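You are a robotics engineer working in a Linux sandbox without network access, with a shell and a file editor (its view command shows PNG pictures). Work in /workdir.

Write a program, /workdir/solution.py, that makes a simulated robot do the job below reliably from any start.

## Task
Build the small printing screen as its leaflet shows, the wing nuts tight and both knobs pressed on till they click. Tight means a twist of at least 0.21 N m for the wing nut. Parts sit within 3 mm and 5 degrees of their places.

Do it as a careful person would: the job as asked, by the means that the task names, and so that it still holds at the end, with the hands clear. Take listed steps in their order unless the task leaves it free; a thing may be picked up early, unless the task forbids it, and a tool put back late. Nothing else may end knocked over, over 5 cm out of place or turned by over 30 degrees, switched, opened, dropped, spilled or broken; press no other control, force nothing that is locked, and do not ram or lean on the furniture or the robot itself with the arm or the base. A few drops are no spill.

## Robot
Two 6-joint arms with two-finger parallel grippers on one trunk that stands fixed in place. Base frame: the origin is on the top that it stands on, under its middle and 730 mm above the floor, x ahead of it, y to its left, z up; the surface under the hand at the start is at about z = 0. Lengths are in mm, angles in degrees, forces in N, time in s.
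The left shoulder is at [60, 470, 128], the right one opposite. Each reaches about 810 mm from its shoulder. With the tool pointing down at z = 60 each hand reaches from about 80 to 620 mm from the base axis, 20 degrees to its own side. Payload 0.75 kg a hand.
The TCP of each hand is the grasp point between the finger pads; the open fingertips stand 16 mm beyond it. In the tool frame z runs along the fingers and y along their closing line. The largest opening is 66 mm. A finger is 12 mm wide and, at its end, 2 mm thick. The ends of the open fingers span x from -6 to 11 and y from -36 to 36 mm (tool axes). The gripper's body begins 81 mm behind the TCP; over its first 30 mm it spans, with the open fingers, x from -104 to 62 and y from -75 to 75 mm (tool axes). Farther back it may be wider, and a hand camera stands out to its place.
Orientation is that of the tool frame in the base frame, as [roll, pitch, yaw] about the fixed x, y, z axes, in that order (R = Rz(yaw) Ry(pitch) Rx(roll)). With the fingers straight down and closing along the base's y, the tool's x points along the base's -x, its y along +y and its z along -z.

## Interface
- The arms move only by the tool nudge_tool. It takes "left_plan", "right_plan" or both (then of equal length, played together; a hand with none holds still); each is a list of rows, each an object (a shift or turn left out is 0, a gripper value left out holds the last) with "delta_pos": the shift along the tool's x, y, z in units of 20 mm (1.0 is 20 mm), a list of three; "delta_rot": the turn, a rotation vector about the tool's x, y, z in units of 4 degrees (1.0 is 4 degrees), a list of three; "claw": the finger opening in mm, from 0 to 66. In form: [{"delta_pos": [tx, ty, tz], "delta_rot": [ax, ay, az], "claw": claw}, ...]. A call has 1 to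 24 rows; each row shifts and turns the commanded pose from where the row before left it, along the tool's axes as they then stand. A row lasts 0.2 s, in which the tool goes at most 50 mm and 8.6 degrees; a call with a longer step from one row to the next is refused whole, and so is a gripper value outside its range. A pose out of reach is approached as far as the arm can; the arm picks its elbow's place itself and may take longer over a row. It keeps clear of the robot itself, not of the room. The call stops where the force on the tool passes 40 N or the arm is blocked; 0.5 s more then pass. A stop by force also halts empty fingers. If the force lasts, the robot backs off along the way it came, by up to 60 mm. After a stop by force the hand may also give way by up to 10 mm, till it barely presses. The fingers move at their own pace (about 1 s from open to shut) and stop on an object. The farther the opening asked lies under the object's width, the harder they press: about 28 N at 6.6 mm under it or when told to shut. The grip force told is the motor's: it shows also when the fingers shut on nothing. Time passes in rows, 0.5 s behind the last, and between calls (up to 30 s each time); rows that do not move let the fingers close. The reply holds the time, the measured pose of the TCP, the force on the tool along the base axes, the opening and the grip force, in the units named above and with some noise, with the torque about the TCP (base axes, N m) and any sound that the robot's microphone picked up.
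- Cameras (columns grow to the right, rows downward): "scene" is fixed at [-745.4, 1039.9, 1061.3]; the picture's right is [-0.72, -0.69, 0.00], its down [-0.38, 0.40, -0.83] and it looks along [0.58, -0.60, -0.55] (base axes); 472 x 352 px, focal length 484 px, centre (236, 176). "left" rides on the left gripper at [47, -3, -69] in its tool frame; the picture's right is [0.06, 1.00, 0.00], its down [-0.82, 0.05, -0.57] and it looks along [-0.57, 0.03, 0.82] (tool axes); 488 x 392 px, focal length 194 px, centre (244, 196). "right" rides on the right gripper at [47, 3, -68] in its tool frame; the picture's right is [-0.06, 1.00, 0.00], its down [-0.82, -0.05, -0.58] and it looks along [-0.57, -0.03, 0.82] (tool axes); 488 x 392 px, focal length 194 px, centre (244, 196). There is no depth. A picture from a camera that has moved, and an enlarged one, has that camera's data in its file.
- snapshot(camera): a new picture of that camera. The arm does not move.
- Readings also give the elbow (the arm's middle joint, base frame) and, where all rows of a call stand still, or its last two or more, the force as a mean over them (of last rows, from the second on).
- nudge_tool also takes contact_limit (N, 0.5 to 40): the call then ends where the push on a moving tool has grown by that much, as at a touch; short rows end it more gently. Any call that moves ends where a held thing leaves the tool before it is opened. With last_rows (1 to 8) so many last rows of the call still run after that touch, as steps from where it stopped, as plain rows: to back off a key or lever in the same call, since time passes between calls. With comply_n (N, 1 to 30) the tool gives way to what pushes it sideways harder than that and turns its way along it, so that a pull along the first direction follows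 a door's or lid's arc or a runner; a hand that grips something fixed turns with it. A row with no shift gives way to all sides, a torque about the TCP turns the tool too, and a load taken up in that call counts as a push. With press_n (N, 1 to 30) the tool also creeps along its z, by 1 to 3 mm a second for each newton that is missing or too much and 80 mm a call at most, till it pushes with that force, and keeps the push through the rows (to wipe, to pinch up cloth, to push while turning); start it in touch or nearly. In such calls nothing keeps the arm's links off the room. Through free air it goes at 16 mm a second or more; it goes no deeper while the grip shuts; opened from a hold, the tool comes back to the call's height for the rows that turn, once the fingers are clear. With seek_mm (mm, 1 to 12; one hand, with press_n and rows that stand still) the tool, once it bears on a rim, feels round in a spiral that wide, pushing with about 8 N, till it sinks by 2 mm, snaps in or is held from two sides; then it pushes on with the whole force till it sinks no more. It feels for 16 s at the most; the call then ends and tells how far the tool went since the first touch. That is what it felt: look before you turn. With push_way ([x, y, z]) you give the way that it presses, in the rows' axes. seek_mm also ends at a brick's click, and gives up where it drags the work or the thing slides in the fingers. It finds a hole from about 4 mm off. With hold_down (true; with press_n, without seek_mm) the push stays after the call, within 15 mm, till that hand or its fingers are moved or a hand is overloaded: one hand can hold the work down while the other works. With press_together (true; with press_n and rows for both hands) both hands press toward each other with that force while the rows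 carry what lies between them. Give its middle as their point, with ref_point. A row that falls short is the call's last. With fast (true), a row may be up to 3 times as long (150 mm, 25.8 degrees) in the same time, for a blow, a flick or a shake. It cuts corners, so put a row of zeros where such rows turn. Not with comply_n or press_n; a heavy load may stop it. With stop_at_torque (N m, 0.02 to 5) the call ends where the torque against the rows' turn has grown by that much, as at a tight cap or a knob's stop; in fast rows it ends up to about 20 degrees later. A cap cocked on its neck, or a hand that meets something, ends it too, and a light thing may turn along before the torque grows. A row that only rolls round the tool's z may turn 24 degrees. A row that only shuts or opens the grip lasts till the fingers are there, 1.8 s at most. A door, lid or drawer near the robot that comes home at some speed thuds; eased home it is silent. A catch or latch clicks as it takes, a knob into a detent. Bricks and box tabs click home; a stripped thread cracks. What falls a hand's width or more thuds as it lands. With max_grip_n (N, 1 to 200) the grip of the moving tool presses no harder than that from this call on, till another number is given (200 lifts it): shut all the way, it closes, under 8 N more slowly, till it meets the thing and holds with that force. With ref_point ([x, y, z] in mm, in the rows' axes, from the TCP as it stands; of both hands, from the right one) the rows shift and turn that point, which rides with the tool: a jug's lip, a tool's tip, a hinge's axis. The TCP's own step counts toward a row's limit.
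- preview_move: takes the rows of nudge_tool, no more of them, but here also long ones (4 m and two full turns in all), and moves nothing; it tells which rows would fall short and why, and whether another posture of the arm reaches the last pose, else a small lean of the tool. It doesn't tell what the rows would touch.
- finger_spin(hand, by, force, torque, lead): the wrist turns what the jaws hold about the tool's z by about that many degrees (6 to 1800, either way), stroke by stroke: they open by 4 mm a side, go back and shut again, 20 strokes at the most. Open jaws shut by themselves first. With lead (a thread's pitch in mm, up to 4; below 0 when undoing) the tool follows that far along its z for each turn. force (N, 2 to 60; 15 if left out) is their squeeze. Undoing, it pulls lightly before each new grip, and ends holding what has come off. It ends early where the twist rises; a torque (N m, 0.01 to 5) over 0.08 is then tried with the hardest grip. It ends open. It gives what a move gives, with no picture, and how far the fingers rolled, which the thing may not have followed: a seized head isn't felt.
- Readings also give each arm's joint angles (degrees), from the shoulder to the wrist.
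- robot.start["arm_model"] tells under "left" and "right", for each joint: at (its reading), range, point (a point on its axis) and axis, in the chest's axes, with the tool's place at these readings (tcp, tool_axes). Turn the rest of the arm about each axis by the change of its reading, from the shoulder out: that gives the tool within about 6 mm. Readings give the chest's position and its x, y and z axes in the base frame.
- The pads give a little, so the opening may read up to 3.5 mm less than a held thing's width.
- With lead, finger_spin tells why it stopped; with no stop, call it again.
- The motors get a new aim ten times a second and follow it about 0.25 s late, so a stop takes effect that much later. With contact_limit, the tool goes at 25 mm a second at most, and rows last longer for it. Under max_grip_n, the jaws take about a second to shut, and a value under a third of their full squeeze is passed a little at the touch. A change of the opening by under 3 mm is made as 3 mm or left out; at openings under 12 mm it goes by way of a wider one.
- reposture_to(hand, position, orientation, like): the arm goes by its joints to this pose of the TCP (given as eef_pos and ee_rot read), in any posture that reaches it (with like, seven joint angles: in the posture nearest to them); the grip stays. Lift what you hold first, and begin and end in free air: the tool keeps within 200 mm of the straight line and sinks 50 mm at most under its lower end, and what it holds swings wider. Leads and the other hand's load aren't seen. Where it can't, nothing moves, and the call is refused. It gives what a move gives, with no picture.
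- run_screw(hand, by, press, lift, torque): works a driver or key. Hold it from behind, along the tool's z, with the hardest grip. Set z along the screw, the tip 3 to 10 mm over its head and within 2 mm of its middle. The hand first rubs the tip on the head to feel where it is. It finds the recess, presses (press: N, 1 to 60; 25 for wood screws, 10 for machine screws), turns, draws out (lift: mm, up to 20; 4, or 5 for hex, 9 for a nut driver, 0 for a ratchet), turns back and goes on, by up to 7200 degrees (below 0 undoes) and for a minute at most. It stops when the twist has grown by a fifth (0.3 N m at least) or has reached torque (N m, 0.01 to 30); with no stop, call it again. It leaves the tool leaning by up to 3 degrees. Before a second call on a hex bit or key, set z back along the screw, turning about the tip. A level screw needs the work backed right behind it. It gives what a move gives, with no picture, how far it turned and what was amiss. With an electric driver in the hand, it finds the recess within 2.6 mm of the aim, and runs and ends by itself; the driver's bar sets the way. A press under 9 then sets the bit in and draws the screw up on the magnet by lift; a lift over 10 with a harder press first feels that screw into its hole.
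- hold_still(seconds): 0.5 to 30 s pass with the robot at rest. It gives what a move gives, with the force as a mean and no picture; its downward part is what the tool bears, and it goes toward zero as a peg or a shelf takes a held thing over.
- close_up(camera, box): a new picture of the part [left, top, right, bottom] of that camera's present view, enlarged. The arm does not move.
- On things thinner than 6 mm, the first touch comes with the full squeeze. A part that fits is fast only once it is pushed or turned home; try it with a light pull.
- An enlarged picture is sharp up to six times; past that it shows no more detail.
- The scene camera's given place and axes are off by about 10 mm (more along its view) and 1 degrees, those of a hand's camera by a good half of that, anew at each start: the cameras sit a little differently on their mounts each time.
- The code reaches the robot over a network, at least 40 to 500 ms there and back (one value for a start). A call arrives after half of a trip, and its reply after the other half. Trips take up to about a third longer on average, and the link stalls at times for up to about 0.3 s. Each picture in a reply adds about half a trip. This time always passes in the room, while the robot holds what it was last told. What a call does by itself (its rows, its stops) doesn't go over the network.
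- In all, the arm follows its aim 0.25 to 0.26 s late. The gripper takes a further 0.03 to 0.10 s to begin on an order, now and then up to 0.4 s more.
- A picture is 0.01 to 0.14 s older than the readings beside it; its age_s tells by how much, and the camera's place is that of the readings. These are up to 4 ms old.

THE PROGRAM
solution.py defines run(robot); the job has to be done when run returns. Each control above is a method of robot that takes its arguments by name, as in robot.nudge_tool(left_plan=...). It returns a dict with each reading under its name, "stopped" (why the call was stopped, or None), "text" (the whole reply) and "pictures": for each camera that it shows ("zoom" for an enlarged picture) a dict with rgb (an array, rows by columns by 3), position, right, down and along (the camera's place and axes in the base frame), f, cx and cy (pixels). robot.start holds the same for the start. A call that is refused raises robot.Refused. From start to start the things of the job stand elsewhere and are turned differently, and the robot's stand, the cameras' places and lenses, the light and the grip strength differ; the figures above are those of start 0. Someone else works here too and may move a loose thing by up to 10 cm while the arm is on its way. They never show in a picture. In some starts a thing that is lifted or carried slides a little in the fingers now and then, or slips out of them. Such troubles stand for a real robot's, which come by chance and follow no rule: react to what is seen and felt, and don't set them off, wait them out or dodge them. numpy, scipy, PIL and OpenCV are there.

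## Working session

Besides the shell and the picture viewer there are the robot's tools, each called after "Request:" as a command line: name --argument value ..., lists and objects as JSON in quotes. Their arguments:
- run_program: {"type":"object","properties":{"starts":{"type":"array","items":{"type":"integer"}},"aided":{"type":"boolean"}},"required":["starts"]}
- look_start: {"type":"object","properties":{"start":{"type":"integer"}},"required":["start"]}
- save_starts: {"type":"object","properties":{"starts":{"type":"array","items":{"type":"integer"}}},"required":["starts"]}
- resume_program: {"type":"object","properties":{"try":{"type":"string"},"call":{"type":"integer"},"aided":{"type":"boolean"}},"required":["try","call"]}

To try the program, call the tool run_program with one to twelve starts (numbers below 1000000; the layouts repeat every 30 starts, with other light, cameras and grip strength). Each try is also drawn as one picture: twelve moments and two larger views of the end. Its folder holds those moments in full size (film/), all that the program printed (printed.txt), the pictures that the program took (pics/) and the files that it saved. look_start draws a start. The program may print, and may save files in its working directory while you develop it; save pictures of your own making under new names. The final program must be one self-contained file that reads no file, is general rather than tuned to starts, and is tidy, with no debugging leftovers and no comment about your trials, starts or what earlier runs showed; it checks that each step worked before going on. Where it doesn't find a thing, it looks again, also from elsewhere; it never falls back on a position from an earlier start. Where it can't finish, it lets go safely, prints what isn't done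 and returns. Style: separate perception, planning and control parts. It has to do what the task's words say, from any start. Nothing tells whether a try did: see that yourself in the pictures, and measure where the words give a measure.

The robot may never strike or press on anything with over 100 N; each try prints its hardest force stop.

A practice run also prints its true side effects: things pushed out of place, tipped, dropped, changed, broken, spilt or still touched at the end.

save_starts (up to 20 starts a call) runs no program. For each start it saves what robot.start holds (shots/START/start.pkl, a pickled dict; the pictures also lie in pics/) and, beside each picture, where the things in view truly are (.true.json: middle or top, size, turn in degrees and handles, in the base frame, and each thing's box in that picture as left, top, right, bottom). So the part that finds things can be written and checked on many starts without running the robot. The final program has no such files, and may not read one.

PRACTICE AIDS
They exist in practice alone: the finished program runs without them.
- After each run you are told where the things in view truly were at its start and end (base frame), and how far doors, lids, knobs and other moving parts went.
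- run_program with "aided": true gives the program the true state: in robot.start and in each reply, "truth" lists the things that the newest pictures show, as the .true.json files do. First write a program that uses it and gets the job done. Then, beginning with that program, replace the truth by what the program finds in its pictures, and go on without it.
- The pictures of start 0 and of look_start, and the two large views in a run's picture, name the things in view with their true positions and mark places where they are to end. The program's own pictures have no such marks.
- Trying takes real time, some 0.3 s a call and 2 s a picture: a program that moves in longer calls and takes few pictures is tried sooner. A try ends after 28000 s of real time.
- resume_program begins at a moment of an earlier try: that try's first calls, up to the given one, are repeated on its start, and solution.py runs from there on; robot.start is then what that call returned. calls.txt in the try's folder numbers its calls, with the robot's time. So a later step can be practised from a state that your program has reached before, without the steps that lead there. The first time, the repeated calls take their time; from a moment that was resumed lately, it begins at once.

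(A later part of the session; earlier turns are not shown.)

```bash
cd /workdir && cat src/a_geometry.py src/b_models.py src/b_parts.py
```

```text
"""Builds the small printing screen: bars, washers, wing nuts and knobs go on the stencil panel.

Parts of this file, in order: geometry, part models, perception, planning, control, the job.
Lengths are in mm, angles in degrees, poses are 4x4 matrices in the base frame.
"""
import copy
import functools
import itertools

import cv2
import numpy as np
from scipy.ndimage import gaussian_filter
from scipy.optimize import least_squares
from scipy.spatial import ConvexHull
from scipy.spatial.transform import Rotation

# ======================================================================================
# Geometry and arm kinematics
# ======================================================================================

UP = np.array([0.0, 0.0, 1.0])


def rot_x(a):
    c, s = np.cos(np.radians(a)), np.sin(np.radians(a))
    return np.array([[1, 0, 0], [0, c, -s], [0, s, c]])


def rot_y(a):
    c, s = np.cos(np.radians(a)), np.sin(np.radians(a))
    return np.array([[c, 0, s], [0, 1, 0], [-s, 0, c]])


def rot_z(a):
    c, s = np.cos(np.radians(a)), np.sin(np.radians(a))
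    return np.array([[c, -s, 0], [s, c, 0], [0, 0, 1]])


def rot_of(vector):
    return Rotation.from_rotvec(np.array(vector, float), degrees=True).as_matrix()


def vector_of(R):
    return Rotation.from_matrix(R).as_rotvec(degrees=True)


def pose(R=None, p=(0, 0, 0)):
    T = np.eye(4)
    if R is not None:
        T[:3, :3] = R
    T[:3, 3] = p
    return T


def shift(x=0.0, y=0.0, z=0.0):
    return pose(None, (x, y, z))


def flat_pose(x, y, yaw, z=0.0):
    return pose(rot_z(yaw), (x, y, z))


def twist(v):
    """The pose of a rotation vector and a shift."""
    return pose(rot_of(v[:3]), v[3:6])


def inverse(T):
    return pose(T[:3, :3].T, -T[:3, :3].T @ T[:3, 3])


def apply(T, X):
    return np.asarray(X, float) @ T[:3, :3].T + T[:3, 3]


def blend(A, B, t):
    R = A[:3, :3] @ rot_of(t * vector_of(A[:3, :3].T @ B[:3, :3]))
    return pose(R, A[:3, 3] + t * (B[:3, 3] - A[:3, 3]))


def pose_error(goal, T):
    """The shift and the turn (base axes) that lead from T to the goal."""
    return np.r_[goal[:3, 3] - T[:3, 3], vector_of(goal[:3, :3] @ T[:3, :3].T)]


def heading(v):
    return float(np.degrees(np.arctan2(v[1], v[0])))


def yaw_of(T):
    return heading(T[:3, 0])


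def levelled(T, z=None):
    return flat_pose(T[0, 3], T[1, 3], yaw_of(T), T[2, 3] if z is None else z)


def tilt_of(T):
    return float(np.degrees(np.arccos(np.clip(T[2, 2], -1, 1))))


def wrap(a, period=360.0):
    return (a + period / 2) % period - period / 2


def norm(v):
    return float(np.linalg.norm(v))


def unit(v):
    return v / (np.linalg.norm(v, axis=-1, keepdims=True) + 1e-12)


def tool_pose(p, yaw, lean=0.0):
    """Fingers down, camera looking toward `yaw`; a positive lean lowers the camera's side."""
    return pose(rot_z(yaw) @ rot_y(180.0 - lean), p)


SHOULDER = {"left": np.array([60.0, 470.0, 128.0]), "right": np.array([60.0, -470.0, 128.0])}
UPPER_ARM, ELBOW_OFFSET, FOREARM, HAND = 305.85, 11.227, 300.0, 199.8
JOINT_LOW = np.array([-170.0, -98.0, 24.0, -170.0, 7.0, -171.0])
JOINT_HIGH = np.array([170.0, 66.0, 170.0, 170.0, 122.0, 171.0])
OUTWARD_STOP, INWARD_STOP = -65.3, 75.9
JOINT_SIGN = {"left": np.array([-1, 1, 1, -1, 1, -1]), "right": np.ones(6)}


def chain(side, q):
    """The tool's pose, and a point and the axis of each joint."""
    base = rot_z(q[0])
    shoulder = SHOULDER[side]
    elbow = shoulder + base @ rot_y(q[1] + ELBOW_OFFSET)[:, 2] * UPPER_ARM
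    fore = base @ rot_y(q[1] + q[2])
    wrist = elbow + fore[:, 2] * FOREARM
    bent = fore @ rot_z(q[3]) @ rot_y(q[4])
    points = np.array([shoulder, shoulder, elbow, wrist, wrist, wrist])
    axes = np.array([base[:, 2], base[:, 1], base[:, 1], fore[:, 2], bent[:, 1], bent[:, 2]])
    return pose(bent @ rot_z(q[5]), wrist + bent[:, 2] * HAND), points, axes


def forward(side, q):
    return chain(side, q)[0]


def solve_joints(side, T):
    """The elbow-up joint angles for a tool pose, or None beyond the arm's length."""
    w = T[:3, 3] - T[:3, 2] * HAND - SHOULDER[side]
    cosine = (w @ w - UPPER_ARM ** 2 - FOREARM ** 2) / (2 * UPPER_ARM * FOREARM)
    if abs(cosine) > 1:
        return None
    bend = np.arccos(cosine)
    upper = np.arctan2(np.hypot(w[0], w[1]), w[2]) - np.arctan2(
        FOREARM * np.sin(bend), UPPER_ARM + FOREARM * cosine)
    q = [heading(w), np.degrees(upper) - ELBOW_OFFSET, np.degrees(bend) + ELBOW_OFFSET]
    M = (rot_z(q[0]) @ rot_y(q[1] + q[2])).T @ T[:3, :3]
    return np.array(q + [heading(M[:, 2]), tilt_of(M), heading((-M[2, 0], M[2, 1]))])


def within_limits(q, margin=0.0):
    return q is not None and bool(np.all(q > JOINT_LOW + margin) and np.all(q < JOINT_HIGH - margin))


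def inward_turn(side, q):
    """How far the shoulder is turned toward the other arm; the robot keeps that between two stops."""
    return q[0] * JOINT_SIGN[side][0]


def jacobian(side, q):
    """Shift (mm) and turn (degrees) of the tool for each degree of each joint."""
    T, points, axes = chain(side, q)
    return np.vstack([np.radians(np.cross(axes, T[:3, 3] - points)).T, axes.T])


def gravity_load(side, q):
    """About the torque (N m) that the arm's weight puts on each joint."""
    T, points, axes = chain(side, q)
    masses = ((0.3 * points[1] + 0.7 * points[2], 0.8, 2), ((points[2] + points[3]) / 2, 0.85, 3),
              (points[3] + 85 * T[:3, 2], 0.8, 6))
    load = np.zeros(6)
    for centre, mass, joints in masses:
        arm = centre - points[:joints]
        load[:joints] += 9.81e-3 * mass * (arm[:, 0] * axes[:joints, 1] - arm[:, 1] * axes[:joints, 0])
    return load
# ======================================================================================
# Part models: convex pieces and drawn lines, to be matched with edges in the pictures
# ======================================================================================


class Solid:
    """A convex hull whose edges are rounded by adding a ball to it."""

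    def __init__(self, points, rounding=0.0, crease=1.0, weight=1.0):
        points = np.asarray(points, float)
        hull = ConvexHull(points)
        normals = hull.equations[:, :3]
        self.planes = np.unique(np.round(hull.equations, 5), axis=0) - [0, 0, 0, rounding]
        self.edges = []
        for face, neighbours in enumerate(hull.neighbors):
            for corner, other in enumerate(neighbours):
                flatness = normals[face] @ normals[other]
                if other > face and flatness < 0.99999:
                    a, b = points[np.delete(hull.simplices[face], corner)]
                    self.edges.append((a, b, normals[face], normals[other], rounding,
                                       weight, weight * crease * (flatness < 0.85)))

    def hides(self, eye, X, margin):
        """Which of the points lie behind or in this solid, grown by the margin."""
        at_eye = self.planes[:, :3] @ eye + self.planes[:, 3] - margin
        rate = (X - eye) @ self.planes[:, :3].T
        t = -at_eye / np.where(np.abs(rate) < 1e-9, 1e-9, rate)
        enter = np.where(rate < 0, t, 0).max(1)
        return enter < np.where(rate >= 0, t, 1).min(1)

    def faces_touched(self, X):
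        depth = X @ self.planes[:, :3].T + self.planes[:, 3]
        return (depth.max(1) < 0.05) * (depth > -1.2).sum(1)


class Line:
    """An outline on a face, such as a hole or a print."""

    planes = None

    def __init__(self, points, normal=(0, 0, 1), weight=1.0, closed=True):
        normal = unit(np.array(normal, float))
        ends = np.roll(points, -1, 0) if closed else points[1:]
        self.edges = [(a, b, normal, normal, 0.0, weight, weight) for a, b in zip(points, ends)]


def moved(piece, T):
    """A copy of a solid or a line at another pose."""
    other, R = copy.copy(piece), T[:3, :3]
    other.edges = [(apply(T, a), apply(T, b), R @ n1, R @ n2, *rest) for a, b, n1, n2, *rest in piece.edges]
    if piece.planes is not None:
        other.planes = piece.planes @ inverse(T)
    return other


class Model:
    def __init__(self, pieces):
        self.pieces = pieces
        self.solids = [(k, piece) for k, piece in enumerate(pieces) if piece.planes is not None]
        rows = []
        for k, piece in enumerate(pieces):
            for a, b, *rest in piece.edges:
                cuts = np.linspace(a, b, int(norm(b - a) / 6) + 2)
                rows += [(p, q, *rest, k) for p, q in zip(cuts, cuts[1:])]
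        (self.a, self.b, self.n1, self.n2, self.rounding, self.outline_weight, self.crease_weight,
         self.owner) = (np.array(column) for column in zip(*rows))

    def lowest(self, T):
        return float((apply(T, self.a)[:, 2] - self.rounding).min())

    def hides(self, eye, X, margin):
        hidden = np.zeros(len(X), bool)
        for _, solid in self.solids:
            hidden |= solid.hides(eye, X, margin)
        return hidden

    def edges_seen_from(self, eye):
        """Ends, weights and pieces of the outlines and creases that face the eye."""
        ray = eye - (self.a + self.b) / 2
        front1 = (self.n1 * ray).sum(1) + self.rounding > 0
        front2 = (self.n2 * ray).sum(1) + self.rounding > 0
        outline = front1 != front2
        slant = np.minimum((self.n1 * unit(ray)).sum(1), (self.n2 * unit(ray)).sum(1))
        weight = np.where(outline, self.outline_weight, self.crease_weight * (slant > 0.12))
        out = unit(self.n1 + self.n2)
        across = unit(np.cross(self.b - self.a, ray))
        across *= np.sign((across * out).sum(1, keepdims=True))
        bulge = np.where(outline[:, None], across, out) * self.rounding[:, None]
        keep = weight > 0
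        return (self.a + bulge)[keep], (self.b + bulge)[keep], weight[keep], self.owner[keep]

    def self_hidden(self, eye, X, owner):
        hidden = np.zeros(len(X), bool)
        for k, solid in self.solids:
            other = owner != k
            drawn = np.array([piece.planes is None for piece in self.pieces])[owner]
            hidden |= other & solid.hides(eye, X, -0.1)
            hidden |= other & ~drawn & (solid.faces_touched(X) == 1)
        return hidden


def circle(radius, z, x=0.0, y=0.0, sides=32):
    a = np.radians(np.arange(sides) * 360 / sides)
    return np.c_[x + radius * np.cos(a), y + radius * np.sin(a), np.full(sides, z)]


def turned(profile, x=0.0, y=0.0, sides=32, **style):
    """A body of revolution from (radius, height) pairs."""
    return Solid(np.vstack([circle(r, z, x, y, sides) for r, z in profile]), **style)


def box(half_x, half_y, low, high, rounding=0.0, x=0.0, y=0.0, **style):
    r = rounding
    corners = itertools.product((x + r - half_x, x + half_x - r), (y + r - half_y, y + half_y - r),
                                (low + r, high - r))
    return Solid(list(corners), rounding, **style)


def flat(points, z):
    return np.c_[np.array(points, float), np.full(len(points), z)]


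def rectangle(half_x, half_y):
    return np.array([(half_x, half_y), (-half_x, half_y), (-half_x, -half_y), (half_x, -half_y)], float)


STUDS = rectangle(116, 86)
PANEL_TOP, PRINT_TOP, STUD_TOP = 2.0, 1.2, 30.2
BAR_HEIGHT, PEG_HEIGHT, WASHER_HEIGHT = 20.0, 12.0, 2.5
LEAVES = [np.array(leaf) * (mirror, 1) for mirror in (1, -1) for leaf in (
    [(3.3, -42.2), (30.3, -37.1), (43.5, -17.7), (19.2, -21.5)],
    [(3.3, -19.2), (25.8, -14.3), (36.9, 5.1), (16.2, 1.2)],
    [(3.4, 3.5), (21.2, 8.4), (30.3, 27.9), (13.3, 24.2)],
    [(3.3, 26.2), (16.5, 31.2), (23.6, 50.7), (10.5, 47.0)])]
NUT_WING = [(5.1, 1.3), (10.8, 3), (16.5, 11.3), (16.3, 15), (15.4, 17.1), (13.7, 18), (10.5, 17.9), (9.3, 17.2), (5, 7.5)]
WING_TIPS = np.array([(16.5, 0, 13), (-16.5, 0, 13)])


def stud(x=0.0, y=0.0, base=0.0):
    """A stud, with heights counted from `base` above the table."""
    shank = turned([(3, PANEL_TOP - base), (3, STUD_TOP - 1.7 - base), (2, STUD_TOP - base)], x, y, 24, crease=0)
    return [shank, Line(circle(2, STUD_TOP - base, x, y, 24), weight=2)]


def peg(foot):
    top = foot + PEG_HEIGHT
    return [turned([(4, foot), (4, top - 1.7), (2.8, top)], sides=24, crease=0), Line(circle(2.8, top, sides=24), weight=2)]


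def panel_model():
    leaves = [Line(flat(leaf, PRINT_TOP)) for leaf in LEAVES]
    outlines = [Line(flat(rectangle(130, 100), PANEL_TOP), weight=0.4), Line(flat(rectangle(102, 72), PANEL_TOP - 0.1))]
    return Model(outlines + leaves + [piece for x, y in STUDS for piece in stud(x, y)])


def bar_model(half, low, *extras):
    """A bar whose lapped ends keep the ten millimetres above `low`; the shoulders' edges hardly show."""
    body = box(half - 28.9, 14, 0, BAR_HEIGHT, 0.5, crease=0.4)
    body.edges = [edge for edge in body.edges if edge[0][1] == edge[1][1]]
    pieces = [body, *extras]
    for way in (1, -1):
        pieces += [box(14.45, 14, low, low + 10, 0.5, way * (half - 14.45), crease=0.4),
                   Line(circle(3.8, low + 10, way * (half - 14)), weight=3),
                   Line(circle(3.8, low, way * (half - 14)), (0, 0, -1), 3)]
    return Model(pieces)


def washer_model():
    return Model([turned([(11, 0), (11, WASHER_HEIGHT)], sides=48, crease=0.6), Line(circle(3.35, WASHER_HEIGHT))])


def nut_model():
    wings = [Solid([(mirror * x, y, z) for x, z in NUT_WING for y in (-1.3, 1.3)], crease=0.2) for mirror in (1, -1)]
    return Model([turned([(7, 0), (7, 8)], crease=0.5), Line(circle(3.1, 0), (0, 0, -1), 0.5),
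                  Line(circle(3.1, 8), weight=0.5)] + wings)


def knob_model():
    return Model([turned([(8.9, 0), (8.9, 17.2)], crease=0), turned([(10.7, 19.5), (10.7, 26.7)], rounding=3.3, crease=0)])


PANEL = panel_model()
FINGERTIP, PAD_MIDDLE = 15.5, 3.5
FINGER_OUTLINE = np.array([(12.95, 12.7, -8), (8.43, 1.56, 16.05), (8.61, -0.06, 15.46),
                           (-1.23, -0.15, 15.25), (-9.65, 2.23, -8)])
FINGER = Model([Solid([(8.5, 1.6, 16), (8.6, 0, 15.5), (-1.2, -0.1, 15.3), (-1.2, 1.6, 16),
                       (22.5, 36, -58), (22.5, 7, -58), (-28, 7.3, -58), (-28, 36, -58)]),
                Solid([(x, y, z) for x, z in ((20, -33), (29, -46), (33, -60), (33, -75), (-28, -75), (-28, -58))
                       for y in (7, 36)])])


def finger_outlines(gap):
    return Model([Line((FINGER_OUTLINE + (0, gap / 2, 0)) * (1, side, 1), (1, 0, -1), closed=False)
                  for side in (1, -1)])


def finger_blockers(tool, gap):
    return [(FINGER, tool @ np.diag([1.0, side, 1, 1]) @ shift(y=gap / 2), 0.7) for side in (1, -1)]
# ======================================================================================
# The kinds of parts, their places on the panel, and what is known about the table
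# ======================================================================================


class Kind:
    """A kind of part.

    Its seats are poses on the panel. The pins that it goes on are given in a seat's frame, and `drop`
    is the height over the seat at which it meets their tips. Besides upright it can rest in the given
    stances, and it rights itself when it is let go with a tilt of up to `topple`.
    """

    def __init__(self, name, model, size, seats, pins, drop, stances=(), topple=0):
        self.name, self.model, self.seats = name, model, seats
        self.pins, self.drop, self.topple = Model(pins), drop, topple
        self.size = np.array(size, float)
        self.middle = np.array([0, 0, size[2] / 2])
        self.corners = np.array(list(itertools.product((-0.5, 0.5), (-0.5, 0.5), (0, 1)))) * self.size
        self.stances = [self.resting(R) for R in (np.eye(3), *stances)]

    def resting(self, R):
        """The pose with this orientation that has its middle over the origin and touches the height 0."""
        return pose(R, (*-(R @ self.middle)[:2], -self.model.lowest(pose(R))))


FRAME_TOP = PANEL_TOP + BAR_HEIGHT
WASHER_TOP = FRAME_TOP + WASHER_HEIGHT
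LONG_BAR = Kind("long bar", bar_model(130, 0), (260, 28, 20), [shift(0, y, PANEL_TOP) for y in (86, -86)],
                stud(116, 0, PANEL_TOP) + stud(-116, 0, PANEL_TOP), STUD_TOP - PANEL_TOP,
                [rot_x(90), rot_x(-90), rot_x(180)], 45)
SHORT_BAR = Kind("short bar", bar_model(100, 10, *peg(BAR_HEIGHT)), (200, 28, 32),
                 [flat_pose(x, 0, 90, PANEL_TOP) for x in (116, -116)],
                 stud(86, 0, PANEL_TOP) + stud(-86, 0, PANEL_TOP), STUD_TOP - PANEL_TOP - 10,
                 [rot_x(roll) for roll in (90, -90, 133, -133, 180)], 45)
WASHER = Kind("washer", washer_model(), (22, 22, WASHER_HEIGHT), [shift(x, y, FRAME_TOP) for x, y in STUDS],
              stud(base=FRAME_TOP), STUD_TOP - FRAME_TOP, [rot_x(tilt) for tilt in (25, 50, 72, 90)], 60)
NUT = Kind("wing nut", nut_model(), (33, 14, 18), [shift(x, y, WASHER_TOP) for x, y in STUDS],
           stud(base=WASHER_TOP), STUD_TOP - WASHER_TOP,
           [rot_x(90), rot_x(119), rot_x(90) @ rot_z(23), rot_x(90) @ rot_z(-23), rot_x(180)], 41)
KNOB = Kind("knob", knob_model(), (28, 28, 30), [shift(x, 0, FRAME_TOP) for x in (116, -116)],
            peg(0), PEG_HEIGHT, [rot_x(77), rot_x(180)], 15)
BARS, SMALL_PARTS = (LONG_BAR, SHORT_BAR), (WASHER, NUT, KNOB)
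LEAFLET_ORDER = BARS + SMALL_PARTS
BAR_MIDDLE = BAR_HEIGHT / 2 * UP
BOARD_TOP, RAIL_TOP = 7.0, 17.0


def pin_places(kind):
    """Where the pins go through a part."""
    return np.array([(x * (kind.size[0] / 2 - 14), 0, 0) for x in ((1, -1) if kind in BARS else (0,))], float)


class Part:
    """One part: loose, or on a seat of the panel, and there perhaps made fast."""

    def __init__(self, kind, T, seen=True):
        self.kind, self.pose, self.seen_closely = kind, T, seen
        self.seat, self.fast = None, False

    @property
    def middle(self):
        return apply(self.pose, self.kind.middle)

    @property
    def upright(self):
        return tilt_of(self.pose) < 20

    def blocks(self):
        """Upright boxes round the part: each the pose of its foot, half length, half width and top."""
        T, corners = self.pose, self.kind.corners
        foot = flat_pose(*self.middle[:2], yaw_of(T) if abs(T[2, 0]) < 0.9 else 0)
        boxes = []
        if self.kind is SHORT_BAR:
            corners = np.minimum(corners, (np.inf, np.inf, BAR_HEIGHT))
            tip = apply(T, (0, 0, BAR_HEIGHT + PEG_HEIGHT - 4))
            boxes.append((shift(*tip[:2]), 5, 5, tip[2] + 4))
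        corners = apply(inverse(foot) @ T, corners)
        if not self.seen_closely:
            return [(foot, 17, 17, corners[:, 2].max())]
        low, high = corners.min(0), corners.max(0)
        return [(foot @ shift(*(low + high)[:2] / 2), *(high - low)[:2] / 2, high[2])] + boxes

    def outline(self):
        """Points on the table round the part's edge."""
        foot, half_x, half_y, _ = self.blocks()[0]
        along = np.linspace(-half_x, half_x, int(half_x / 8) + 2)
        return apply(foot, [(x, y, 0) for x in along for y in (-half_y, half_y)])


def gap_to_blocks(X, blocks):
    """How far the points stay beside or above the boxes."""
    if not len(blocks) or not len(X):
        return np.inf
    feet, half_x, half_y, top = (np.array(column) for column in zip(*blocks))
    Y = (X[None, :, :2] - feet[:, None, :2, 3]) @ feet[:, :2, :2]
    beside = np.abs(Y) - np.c_[half_x, half_y][:, None]
    beside = np.linalg.norm(np.maximum(beside, 0), axis=2) + np.minimum(beside.max(2), 0)
    return float(np.maximum(beside, X[:, 2] - top[:, None]).min())


def panel_block(T):
    return T, 130, 100, PANEL_TOP


class Scene:
    """The panel, the parts, the washers' rest, and a map of the distance to all other things on the table.

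    The hints are places worth a close look when a part is missing.
    """

    def __init__(self):
        self.panel, self.rest, self.elbow_room = None, None, None
        self.parts, self.hints = [], []

    def move_panel(self, T):
        for part in self.mounted():
            part.pose = T @ inverse(self.panel) @ part.pose
        self.panel = T

    def seat_pose(self, kind, seat):
        return self.panel @ kind.seats[seat]

    def is_at_seat(self, part, seat):
        """Whether a part's pose is that of a seat; a wing nut or a knob that is not fast yet may stand higher."""
        pins = pin_places(part.kind)
        places = apply(inverse(self.seat_pose(part.kind, seat)) @ part.pose, pins)
        across = np.linalg.norm(np.abs(places[:, :2]) - np.abs(pins[:, :2]), axis=1).max()
        highest = part.kind.drop + 3 if part.kind in (NUT, KNOB) and not part.fast else 4
        return part.upright and across < (8 if part.kind is NUT else 5) and -5 < places[:, 2].max() < highest

    def snap_to_seat(self, part):
        """Gives a mounted part its seat's pose; a wing nut keeps its turn and its height on the thread."""
        seat = self.seat_pose(part.kind, part.seat)
        height = np.clip(part.pose[2, 3] - seat[2, 3], 0, part.kind.drop) * (part.kind in (NUT, KNOB) and not part.fast)
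        part.pose = flat_pose(*seat[:2, 3], yaw_of(part.pose), seat[2, 3] + height) if part.kind is NUT else shift(z=height) @ seat

    def adopt_seated(self):
        """Counts the loose parts that were seen on an open seat as mounted."""
        for part in self.loose():
            for seat in self.open_seats(part.kind):
                if part.seen_closely and self.is_at_seat(part, seat):
                    part.seat, part.fast = seat, part.kind in (*BARS, WASHER)
                    self.snap_to_seat(part)

    def loose(self, kind=None):
        return [part for part in self.parts if part.seat is None and kind in (None, part.kind)]

    def mounted(self, kind=None):
        return [part for part in self.parts if part.seat is not None and kind in (None, part.kind)]

    def open_seats(self, kind):
        taken = [part.seat for part in self.mounted(kind)]
        return [seat for seat in range(len(kind.seats)) if seat not in taken]

    def unfinished_seats(self, kind):
        finished = [part.seat for part in self.mounted(kind) if part.fast]
        return [seat for seat in range(len(kind.seats)) if seat not in finished]

    def blocks(self, without=()):
        blocks = [(self.panel @ shift(x, y), 3, 3, STUD_TOP) for x, y in STUDS]
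        blocks += [] if self.rest is None else [(self.rest @ shift(y=y), 75, 5.5, RAIL_TOP) for y in (31, -31)]
        return blocks + [block for part in self.parts if part not in without for block in part.blocks()]

    def blockers(self, without=(), margin=0.5):
        return [(part.kind.model, part.pose, margin) for part in self.parts if part not in without and part.seen_closely]

    def before(self, part):
        """The things that may hide a part: the studs, and the parts that it does not rest on."""
        foot = part.kind.model.lowest(part.pose)
        below = [other for other in self.parts if other.blocks()[0][3] < foot + 4]
        return [(PANEL, self.panel, 0.3)] + self.blockers([part] + below)

    def assembly(self):
        """The model of the panel with its bars and washers, and those parts."""
        parts = [part for part in self.mounted() if part.kind in (*BARS, WASHER)]
        pieces = [moved(piece, part.kind.seats[part.seat]) for part in parts for piece in part.kind.model.pieces]
        return Model(PANEL.pieces + pieces), parts

    def floors_near(self, p):
        """The heights at which a small part near this point may rest."""
        floors = {self.floor_under(p + step) for step in flat([(0, 0), *rectangle(6, 6)], 0)}
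        return sorted(floors | ({BOARD_TOP} if RAIL_TOP in floors else set()))

    def floor_under(self, p, without=()):
        """The height of whatever lies under a point."""
        floors = [panel_block(self.panel)]
        floors += [part.blocks()[0] for part in self.parts if part.kind in BARS and part not in without]
        if self.rest is not None:
            floors.append((self.rest, 75, 55, RAIL_TOP))
        point = np.array([[p[0], p[1], -1e3]])
        return max([0.0] + [floor[3] for floor in floors if gap_to_blocks(point, [floor]) <= 0])
```

```bash
cd /workdir && cat src/c_edges.py src/d_calibration.py src/e_detect.py
```

```text
# ======================================================================================
# Perception: pictures, and fitting a model's pose to their edges
# ======================================================================================


def contrast(a, b):
    """How unlike two colours (in linear light) look."""
    return 260 * np.linalg.norm(a ** 0.22 - b ** 0.22, axis=-1)


class Picture:
    """A picture, its camera's pose, and the posed models that may hide things in it."""

    def __init__(self, data, camera, blockers=()):
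        self.rgb = np.ascontiguousarray(data["rgb"][..., :3])
        self.f, self.centre = data["f"], np.array([data["cx"], data["cy"]], float)
        self.size = np.array(self.rgb.shape[1::-1])
        self.camera, self.blockers = camera, list(blockers)
        self.light = cv2.GaussianBlur(((self.rgb.astype(np.float32) + 14) / 269) ** 2.4, (0, 0), 0.8)
        steps = contrast(self.light[2:], self.light[:-2])
        self.faint = 3.0 + 1.5 * float(np.percentile(steps, 40))

    def relative_to(self, frame):
        """The same picture with all poses given in another frame."""
        other, back = copy.copy(self), inverse(frame)
        other.camera = back @ self.camera
        other.blockers = [(model, back @ T, margin) for model, T, margin in self.blockers]
        return other

    def project(self, X):
        Y = apply(inverse(self.camera), X)
        return self.centre + self.f * Y[..., :2] / np.maximum(Y[..., 2:], 1e-3)

    def inside(self, uv, border=3.0):
        return np.all((uv > border) & (uv < self.size - border), axis=-1)

    def on_plane(self, uv, z):
        """Where the rays through these pixels meet the height z."""
        uv = np.asarray(uv, float)
        rays = np.concatenate([(uv - self.centre) / self.f, np.ones_like(uv[..., :1])], -1) @ self.camera[:3, :3].T
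        return self.camera[:3, 3] + rays * (z - self.camera[2, 3]) / np.minimum(rays[..., 2:], -1e-3)

    def hidden(self, X, extra=()):
        hidden = np.zeros(len(X), bool)
        for model, T, margin in self.blockers + list(extra):
            back = inverse(T)
            hidden |= model.hides(apply(back, self.camera[:3, 3]), apply(back, X), margin)
        return hidden

    def shows(self, X, border=3.0):
        return self.inside(self.project(X), border) & ~self.hidden(X)

    def colours(self, uv):
        grid = (uv - 0.5).astype(np.float32)
        return cv2.remap(self.light, grid[..., 0], grid[..., 1], cv2.INTER_LINEAR, borderMode=cv2.BORDER_REPLICATE)


def edge_samples(picture, model, T, blockers, limit=350):
    """Evenly spaced points (model frame) on the edges that the picture should show."""
    eye = apply(inverse(T), picture.camera[:3, 3])
    a, b, weight, owner = model.edges_seen_from(eye)
    ua, ub = picture.project(apply(T, a)), picture.project(apply(T, b))
    length = np.linalg.norm(ub - ua, axis=1) * (picture.inside(ua) | picture.inside(ub))
    ends = np.cumsum(np.minimum(length, 200))
    if not len(ends) or ends[-1] < 10:
        return np.zeros((0, 3)), np.zeros((0, 3)), np.zeros(0)
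    step = max(2.0, ends[-1] / limit)
    places = np.arange(step / 2, ends[-1], step)
    k = np.searchsorted(ends, places)
    X = b[k] + (a - b)[k] * ((ends[k] - places) / np.minimum(length[k], 200))[:, None]
    world = apply(T, X)
    keep = picture.inside(picture.project(world), 4) & ~model.self_hidden(eye, X, owner[k])
    keep &= ~picture.hidden(world, blockers)
    return X[keep], unit(b - a)[k][keep], weight[k][keep]


def match_edges(picture, world, along, reach):
    """For each point: the nearest strong edge across its line, the line's normal, the edge's clarity."""
    uv = picture.project(world)
    tangent = unit(picture.project(world + 0.05 * along) - uv)
    normal = np.c_[tangent[:, 1], -tangent[:, 0]]
    offsets = np.arange(-np.ceil(reach) - 2, np.ceil(reach) + 2.1, 0.5)
    line = uv[:, None] + normal[:, None] * offsets[None, :, None]
    profile = sum(picture.colours(line + tangent[:, None] * s) for s in (-1.5, 0, 1.5)) / 3
    slope = np.linalg.norm(profile[:, 4:] - profile[:, :-4], axis=2)
    left, middle, right = slope[:, :-2], slope[:, 1:-1], slope[:, 2:]
    offsets, strength = offsets[3:-3], contrast(profile[:, 5:-1], profile[:, 1:-5])
    merit = np.sqrt(strength) * np.exp(-0.7 * (offsets / reach) ** 2) * ((middle >= left) & (middle > right))
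    rows, k = np.arange(len(uv)), merit.argmax(1)
    a, b, c = left[rows, k], middle[rows, k], right[rows, k]
    offset = offsets[k] + 0.25 * np.clip((c - a) / np.maximum(2 * b - a - c, 1e-9), -1, 1)
    clarity = np.clip(strength[rows, k] / picture.faint - 1, 0, 1) * (merit[rows, k] > 0)
    return uv + normal * offset[:, None], normal, clarity


class Fit:
    """A fitted pose, the share of its edges that were found, and how well the edges fix it."""

    def __init__(self, T, quality=0.0, count=0, information=None):
        self.pose, self.quality, self.count, self.information = T, quality, count, information


def fit_model(pictures, model, start, spread, search, prior=None, blockers=()):
    """Moves the model from `start` till its edges lie on those of the pictures.

    The spread says how far the pose may lie from the prior: turns about and shifts along the
    base axes at the model's origin. The search lists how far (mm) to look for edges in each round.
    """
    prior = start if prior is None else prior
    stiffness = 1 / np.array(spread, float) ** 2
    fit = Fit(start)
    for distance in search:
        T, matches = fit.pose, []
        for picture in pictures:
            X, along, weight = edge_samples(picture, model, T, blockers)
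            if len(X) > 5:
                depth = np.median(apply(inverse(picture.camera) @ T, X)[:, 2])
                scale = picture.f / depth
                reach = float(np.clip(distance * scale, 2.0, 60.0))
                found = match_edges(picture, apply(T, X), along @ T[:3, :3].T, reach)
                matches.append((picture, X, weight, reach, 0.25 + 0.08 * scale, *found))
        if not matches:
            return Fit(T)
        for _ in range(3):
            H, g, found, total = np.zeros((6, 6)), np.zeros(6), 0.0, 0.0
            for picture, X, weight, reach, noise, edge, normal, clarity in matches:
                world = apply(T, X)
                Y = apply(inverse(picture.camera), world)
                miss = ((edge - picture.project(world)) * normal).sum(1)
                pull = np.c_[normal, -(normal * Y[:, :2]).sum(1) / Y[:, 2]] * (picture.f / Y[:, 2:])
                pull = pull @ picture.camera[:3, :3].T
                J = np.c_[np.radians(np.cross(world - T[:3, 3], pull)), pull]
                w = weight * clarity / (1 + (miss / max(reach / 3, noise)) ** 2) ** 2
                w *= min(1.0, 40 / weight.sum()) / max(noise, reach / 10) ** 2
                H += J.T @ (J * w[:, None])
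                g += J.T @ (w * miss)
                found += (weight * clarity * np.exp(-(miss / (2.5 * noise)) ** 2)).sum()
                total += weight.sum()
            back = pose_error(prior, T)[[3, 4, 5, 0, 1, 2]]
            step = np.linalg.solve(H + np.diag(stiffness), g + stiffness * back)
            T = pose(rot_of(step[:3]) @ T[:3, :3], T[:3, 3] + step[3:])
        fit = Fit(T, found / total, sum(len(match[1]) for match in matches), H)
    return fit


def best_fit(pictures, model, starts, spread, search, blockers=()):
    """Tries all starts roughly and goes on with the few best."""
    def merit(fit):
        return fit.quality * min(1.0, fit.count / 60)
    rough = [(fit_model(pictures, model, T, spread, search[:-2], T, blockers), T) for T in starts]
    rough = sorted(rough, key=lambda tried: -merit(tried[0]))[:3]
    return max((fit_model(pictures, model, fit.pose, spread, search[-3:], T, blockers) for fit, T in rough), key=merit)


def camera_pose(data):
    U, _, V = np.linalg.svd(np.c_[data["right"], data["down"], data["along"]])
    return pose(U @ V, data["position"])
# ======================================================================================
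# Perception: where the hands and their cameras truly are
# ======================================================================================


def skew(v):
    return np.array([[0, -v[2], v[1]], [v[2], 0, -v[0]], [-v[1], v[0], 0]])


def carried(lever):
    """Turns a (turn, shift) at one point into that at a point `lever` away from it."""
    return np.block([[np.eye(3), np.zeros((3, 3))], [-np.radians(skew(lever)), np.eye(3)]])


class Calibration:
    """One arm's errors: joint offsets, sag under load, a tilted base and a shifted camera."""

    SPREAD = np.r_[[2.5] * 6, 0.01, 0.06, 0.1, 0.3, 0.25, 0.01, 0.4, 0.4, 0.01, 0.7, 0.7, 0.7,
                   0.3, 0.3, 0.3, 0.3, 0.3, 0.3]

    def __init__(self, side, read_tool, given_camera):
        self.side = side
        self.given_mount = inverse(read_tool) @ given_camera
        self.seen_mount = self.given_mount
        self.errors = np.zeros(len(self.SPREAD))

    def base(self):
        centre = shift(*SHOULDER[self.side])
        return centre @ twist(self.errors[12:18]) @ inverse(centre)

    def mount(self):
        return twist(self.errors[18:]) @ self.seen_mount

    def joint_error(self, q):
        return self.errors[:6] + self.errors[6:12] * gravity_load(self.side, q)

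    def tool(self, q):
        """The true tool pose at these joint readings."""
        return self.base() @ forward(self.side, q + self.joint_error(q))

    def joints(self, tool):
        """The joint readings at which the tool truly has this pose, or None."""
        q = solve_joints(self.side, inverse(self.base()) @ tool)
        return None if q is None else q - self.joint_error(q - self.errors[:6])

    def joints_of_picture(self, data):
        return solve_joints(self.side, camera_pose(data) @ inverse(self.given_mount))

    def sensitivity(self, q):
        """The tool's (turn, shift) for a unit of each error."""
        tool = self.tool(q)
        J = jacobian(self.side, q + self.joint_error(q))[[3, 4, 5, 0, 1, 2]]
        return np.hstack([J, J * gravity_load(self.side, q), carried(tool[:3, 3] - SHOULDER[self.side]),
                          np.kron(np.eye(2), tool[:3, :3])])

    def fit_mount(self, data, gap):
        """Finds the camera's place from the fingertips in its picture; tells how well they matched."""
        picture, model = Picture(data, self.given_mount), finger_outlines(gap)
        X, along, _ = edge_samples(picture, model, np.eye(4), (), limit=80)
        out = unit(np.cross(X - self.given_mount[:3, 3], along)) * np.sign(X[:, 1:2])
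        shifts = np.array(list(itertools.product(range(-20, 21, 2), range(-20, 21, 2), range(-15, 16, 3))), float)
        beside, within = (picture.colours(picture.project(X + way * 1.5 * out + shifts[:, None])).sum(2) for way in (1, -1))
        darker = np.clip(np.log(beside / within), -0.7, 0.7).mean(1)
        fits = [fit_model([picture], model, shift(*shifts[k]), (0.5, 0.5, 0.5, 8, 8, 8), (2, 1.5, 1, 0.5, 0.3), np.eye(4))
                for k in np.argsort(-darker)[:4]]
        best = max(fits, key=lambda fit: fit.quality)
        if best.quality > 0.75:
            self.seen_mount = inverse(best.pose) @ self.given_mount
        return best.quality


class Sighting:
    """The panel as one camera saw it at known joint readings."""

    def __init__(self, calibration, q, camera, fit):
        self.calibration, self.q = calibration, q
        self.in_camera = inverse(camera) @ fit.pose
        move = carried(calibration.tool(q)[:3, 3] - fit.pose[:3, 3])
        scatter = move @ np.linalg.inv(fit.information + 1e-4 * np.eye(6)) @ move.T
        scatter += np.diag([0.15, 0.15, 0.15, 0.35, 0.35, 0.35]) ** 2
        self.whiten = np.linalg.inv(np.linalg.cholesky(scatter))

    def panel(self):
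        return self.calibration.tool(self.q) @ self.calibration.mount() @ self.in_camera


def calibrate(calibrations, sightings):
    """Fits the arms' errors so that all sightings show one panel flat on the table.

    Returns the panel's pose and how far (in standard deviations) each sighting disagrees.
    """
    size = len(Calibration.SPREAD)
    first = sightings[-1].panel()
    place = np.array([first[0, 3], first[1, 3], yaw_of(first)])
    stiffness = np.r_[np.tile(Calibration.SPREAD ** -2, len(calibrations)), np.zeros(3)]
    for turn in range(10):
        panel = flat_pose(*place)
        H = np.diag(stiffness)
        g = -stiffness * np.concatenate([c.errors for c in calibrations] + [place])
        misses = []
        for sighting in sightings:
            calibration, seen = sighting.calibration, sighting.panel()
            move = carried(calibration.tool(sighting.q)[:3, 3] - seen[:3, 3])
            miss = sighting.whiten @ move @ pose_error(panel, seen)[[3, 4, 5, 0, 1, 2]]
            J = np.zeros((6, len(g)))
            k = calibrations.index(calibration) * size
            J[:, k:k + size] = calibration.sensitivity(sighting.q)
            J[:, -3:] = -move[:, [3, 4, 2]]
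            J = sighting.whiten @ J
            misses.append(norm(miss) / np.sqrt(6))
            weight = 1 / (1 + (misses[-1] / (2.5 if turn > 2 else 30)) ** 2)
            H += weight * J.T @ J
            g += weight * J.T @ miss
        step = np.linalg.solve(H, g)
        for k, calibration in enumerate(calibrations):
            calibration.errors = calibration.errors + step[k * size:(k + 1) * size]
        place = place + step[-3:]
    return flat_pose(*place), np.array(misses)
# ======================================================================================
# Perception: finding the parts
# ======================================================================================

STENCIL = Model([Line(flat(rectangle(102, 72), PANEL_TOP))])


def mask_picture(picture, mask):
    """A picture that shows only this mask."""
    data = {"rgb": np.dstack([mask.astype(np.uint8) * 200] * 3), "f": picture.f,
            "cx": picture.centre[0], "cy": picture.centre[1]}
    return Picture(data, picture.camera, picture.blockers)


def stencil_mask(picture):
    """The largest blue patch, with its holes filled."""
    r, g, b = np.moveaxis(cv2.GaussianBlur(picture.rgb, (0, 0), 1).astype(float), 2, 0)
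    blue = ((b - r) / (b + r + 10) > 0.23) & (b > 0.95 * g) & (b > 50)
    outlines, _ = cv2.findContours(blue.astype(np.uint8), cv2.RETR_EXTERNAL, cv2.CHAIN_APPROX_NONE)
    mask = np.zeros(blue.shape, np.uint8)
    if outlines:
        cv2.drawContours(mask, [max(outlines, key=cv2.contourArea)], -1, 1, -1)
    return mask


def pixels_of(mask):
    return np.argwhere(mask)[:, ::-1] + 0.5


def footprint(picture, mask, z):
    """Middle, length, width and heading of the smallest rectangle round a mask laid at height z."""
    X = picture.on_plane(pixels_of(mask), z)[:, :2].astype(np.float32)
    middle, (a, b), angle = cv2.minAreaRect(X)
    return np.array(middle), max(a, b), min(a, b), angle + 90 * (b > a)


def find_panel(picture, guess=None, model=PANEL):
    """The panel's pose from its blue stencil and the print on it, or None.

    Bars on the panel hide the stencil's near edges, so then poses nearer to the camera are tried as well.
    """
    mask, bare = stencil_mask(picture), model is PANEL
    if mask.sum() < 400:
        return None
    middle, _, _, angle = footprint(picture, mask, PANEL_TOP)
    spread = (4, 4, 4, 30, 30, 20) if bare else (1, 1, 4, 30, 30, 2)
    starts = [flat_pose(*middle, angle), flat_pose(*middle, angle + 90)] + ([] if guess is None else [guess])
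    rough = [fit_model([mask_picture(picture, mask)], STENCIL, T, spread, (40, 25, 12, 6, 3)) for T in starts]
    rough = max(rough, key=lambda fit: fit.quality * fit.count).pose
    toward = unit(picture.camera[:2, 3] - middle)
    starts = [rough] + [shift(*step * toward) @ levelled(rough, 0) for step in (() if bare else (6, 13))]
    starts = [T @ pose(rot_z(turn)) for T in starts for turn in (0, 180)]
    best = best_fit([picture], model, starts, spread, (5, 3, 2, 1, 1) if bare else (9, 6, 4, 3, 2, 1, 1))
    return best if best.quality > (0.6 if bare else 0.5) and best.count > 100 else None


def stencil_place(pictures):
    """Roughly where the panel lies, from the picture that shows most of its stencil; None where none does."""
    patches = []
    for picture in pictures:
        mask = stencil_mask(picture)
        if mask.sum() > 100:
            middle, length, width, _ = footprint(picture, mask, PANEL_TOP)
            patches += [(length * width, np.r_[middle, 0])] * bool(120 < length < 260 and middle[0] < 540)
    return max(patches, key=lambda patch: patch[0], default=[None])[-1]
```

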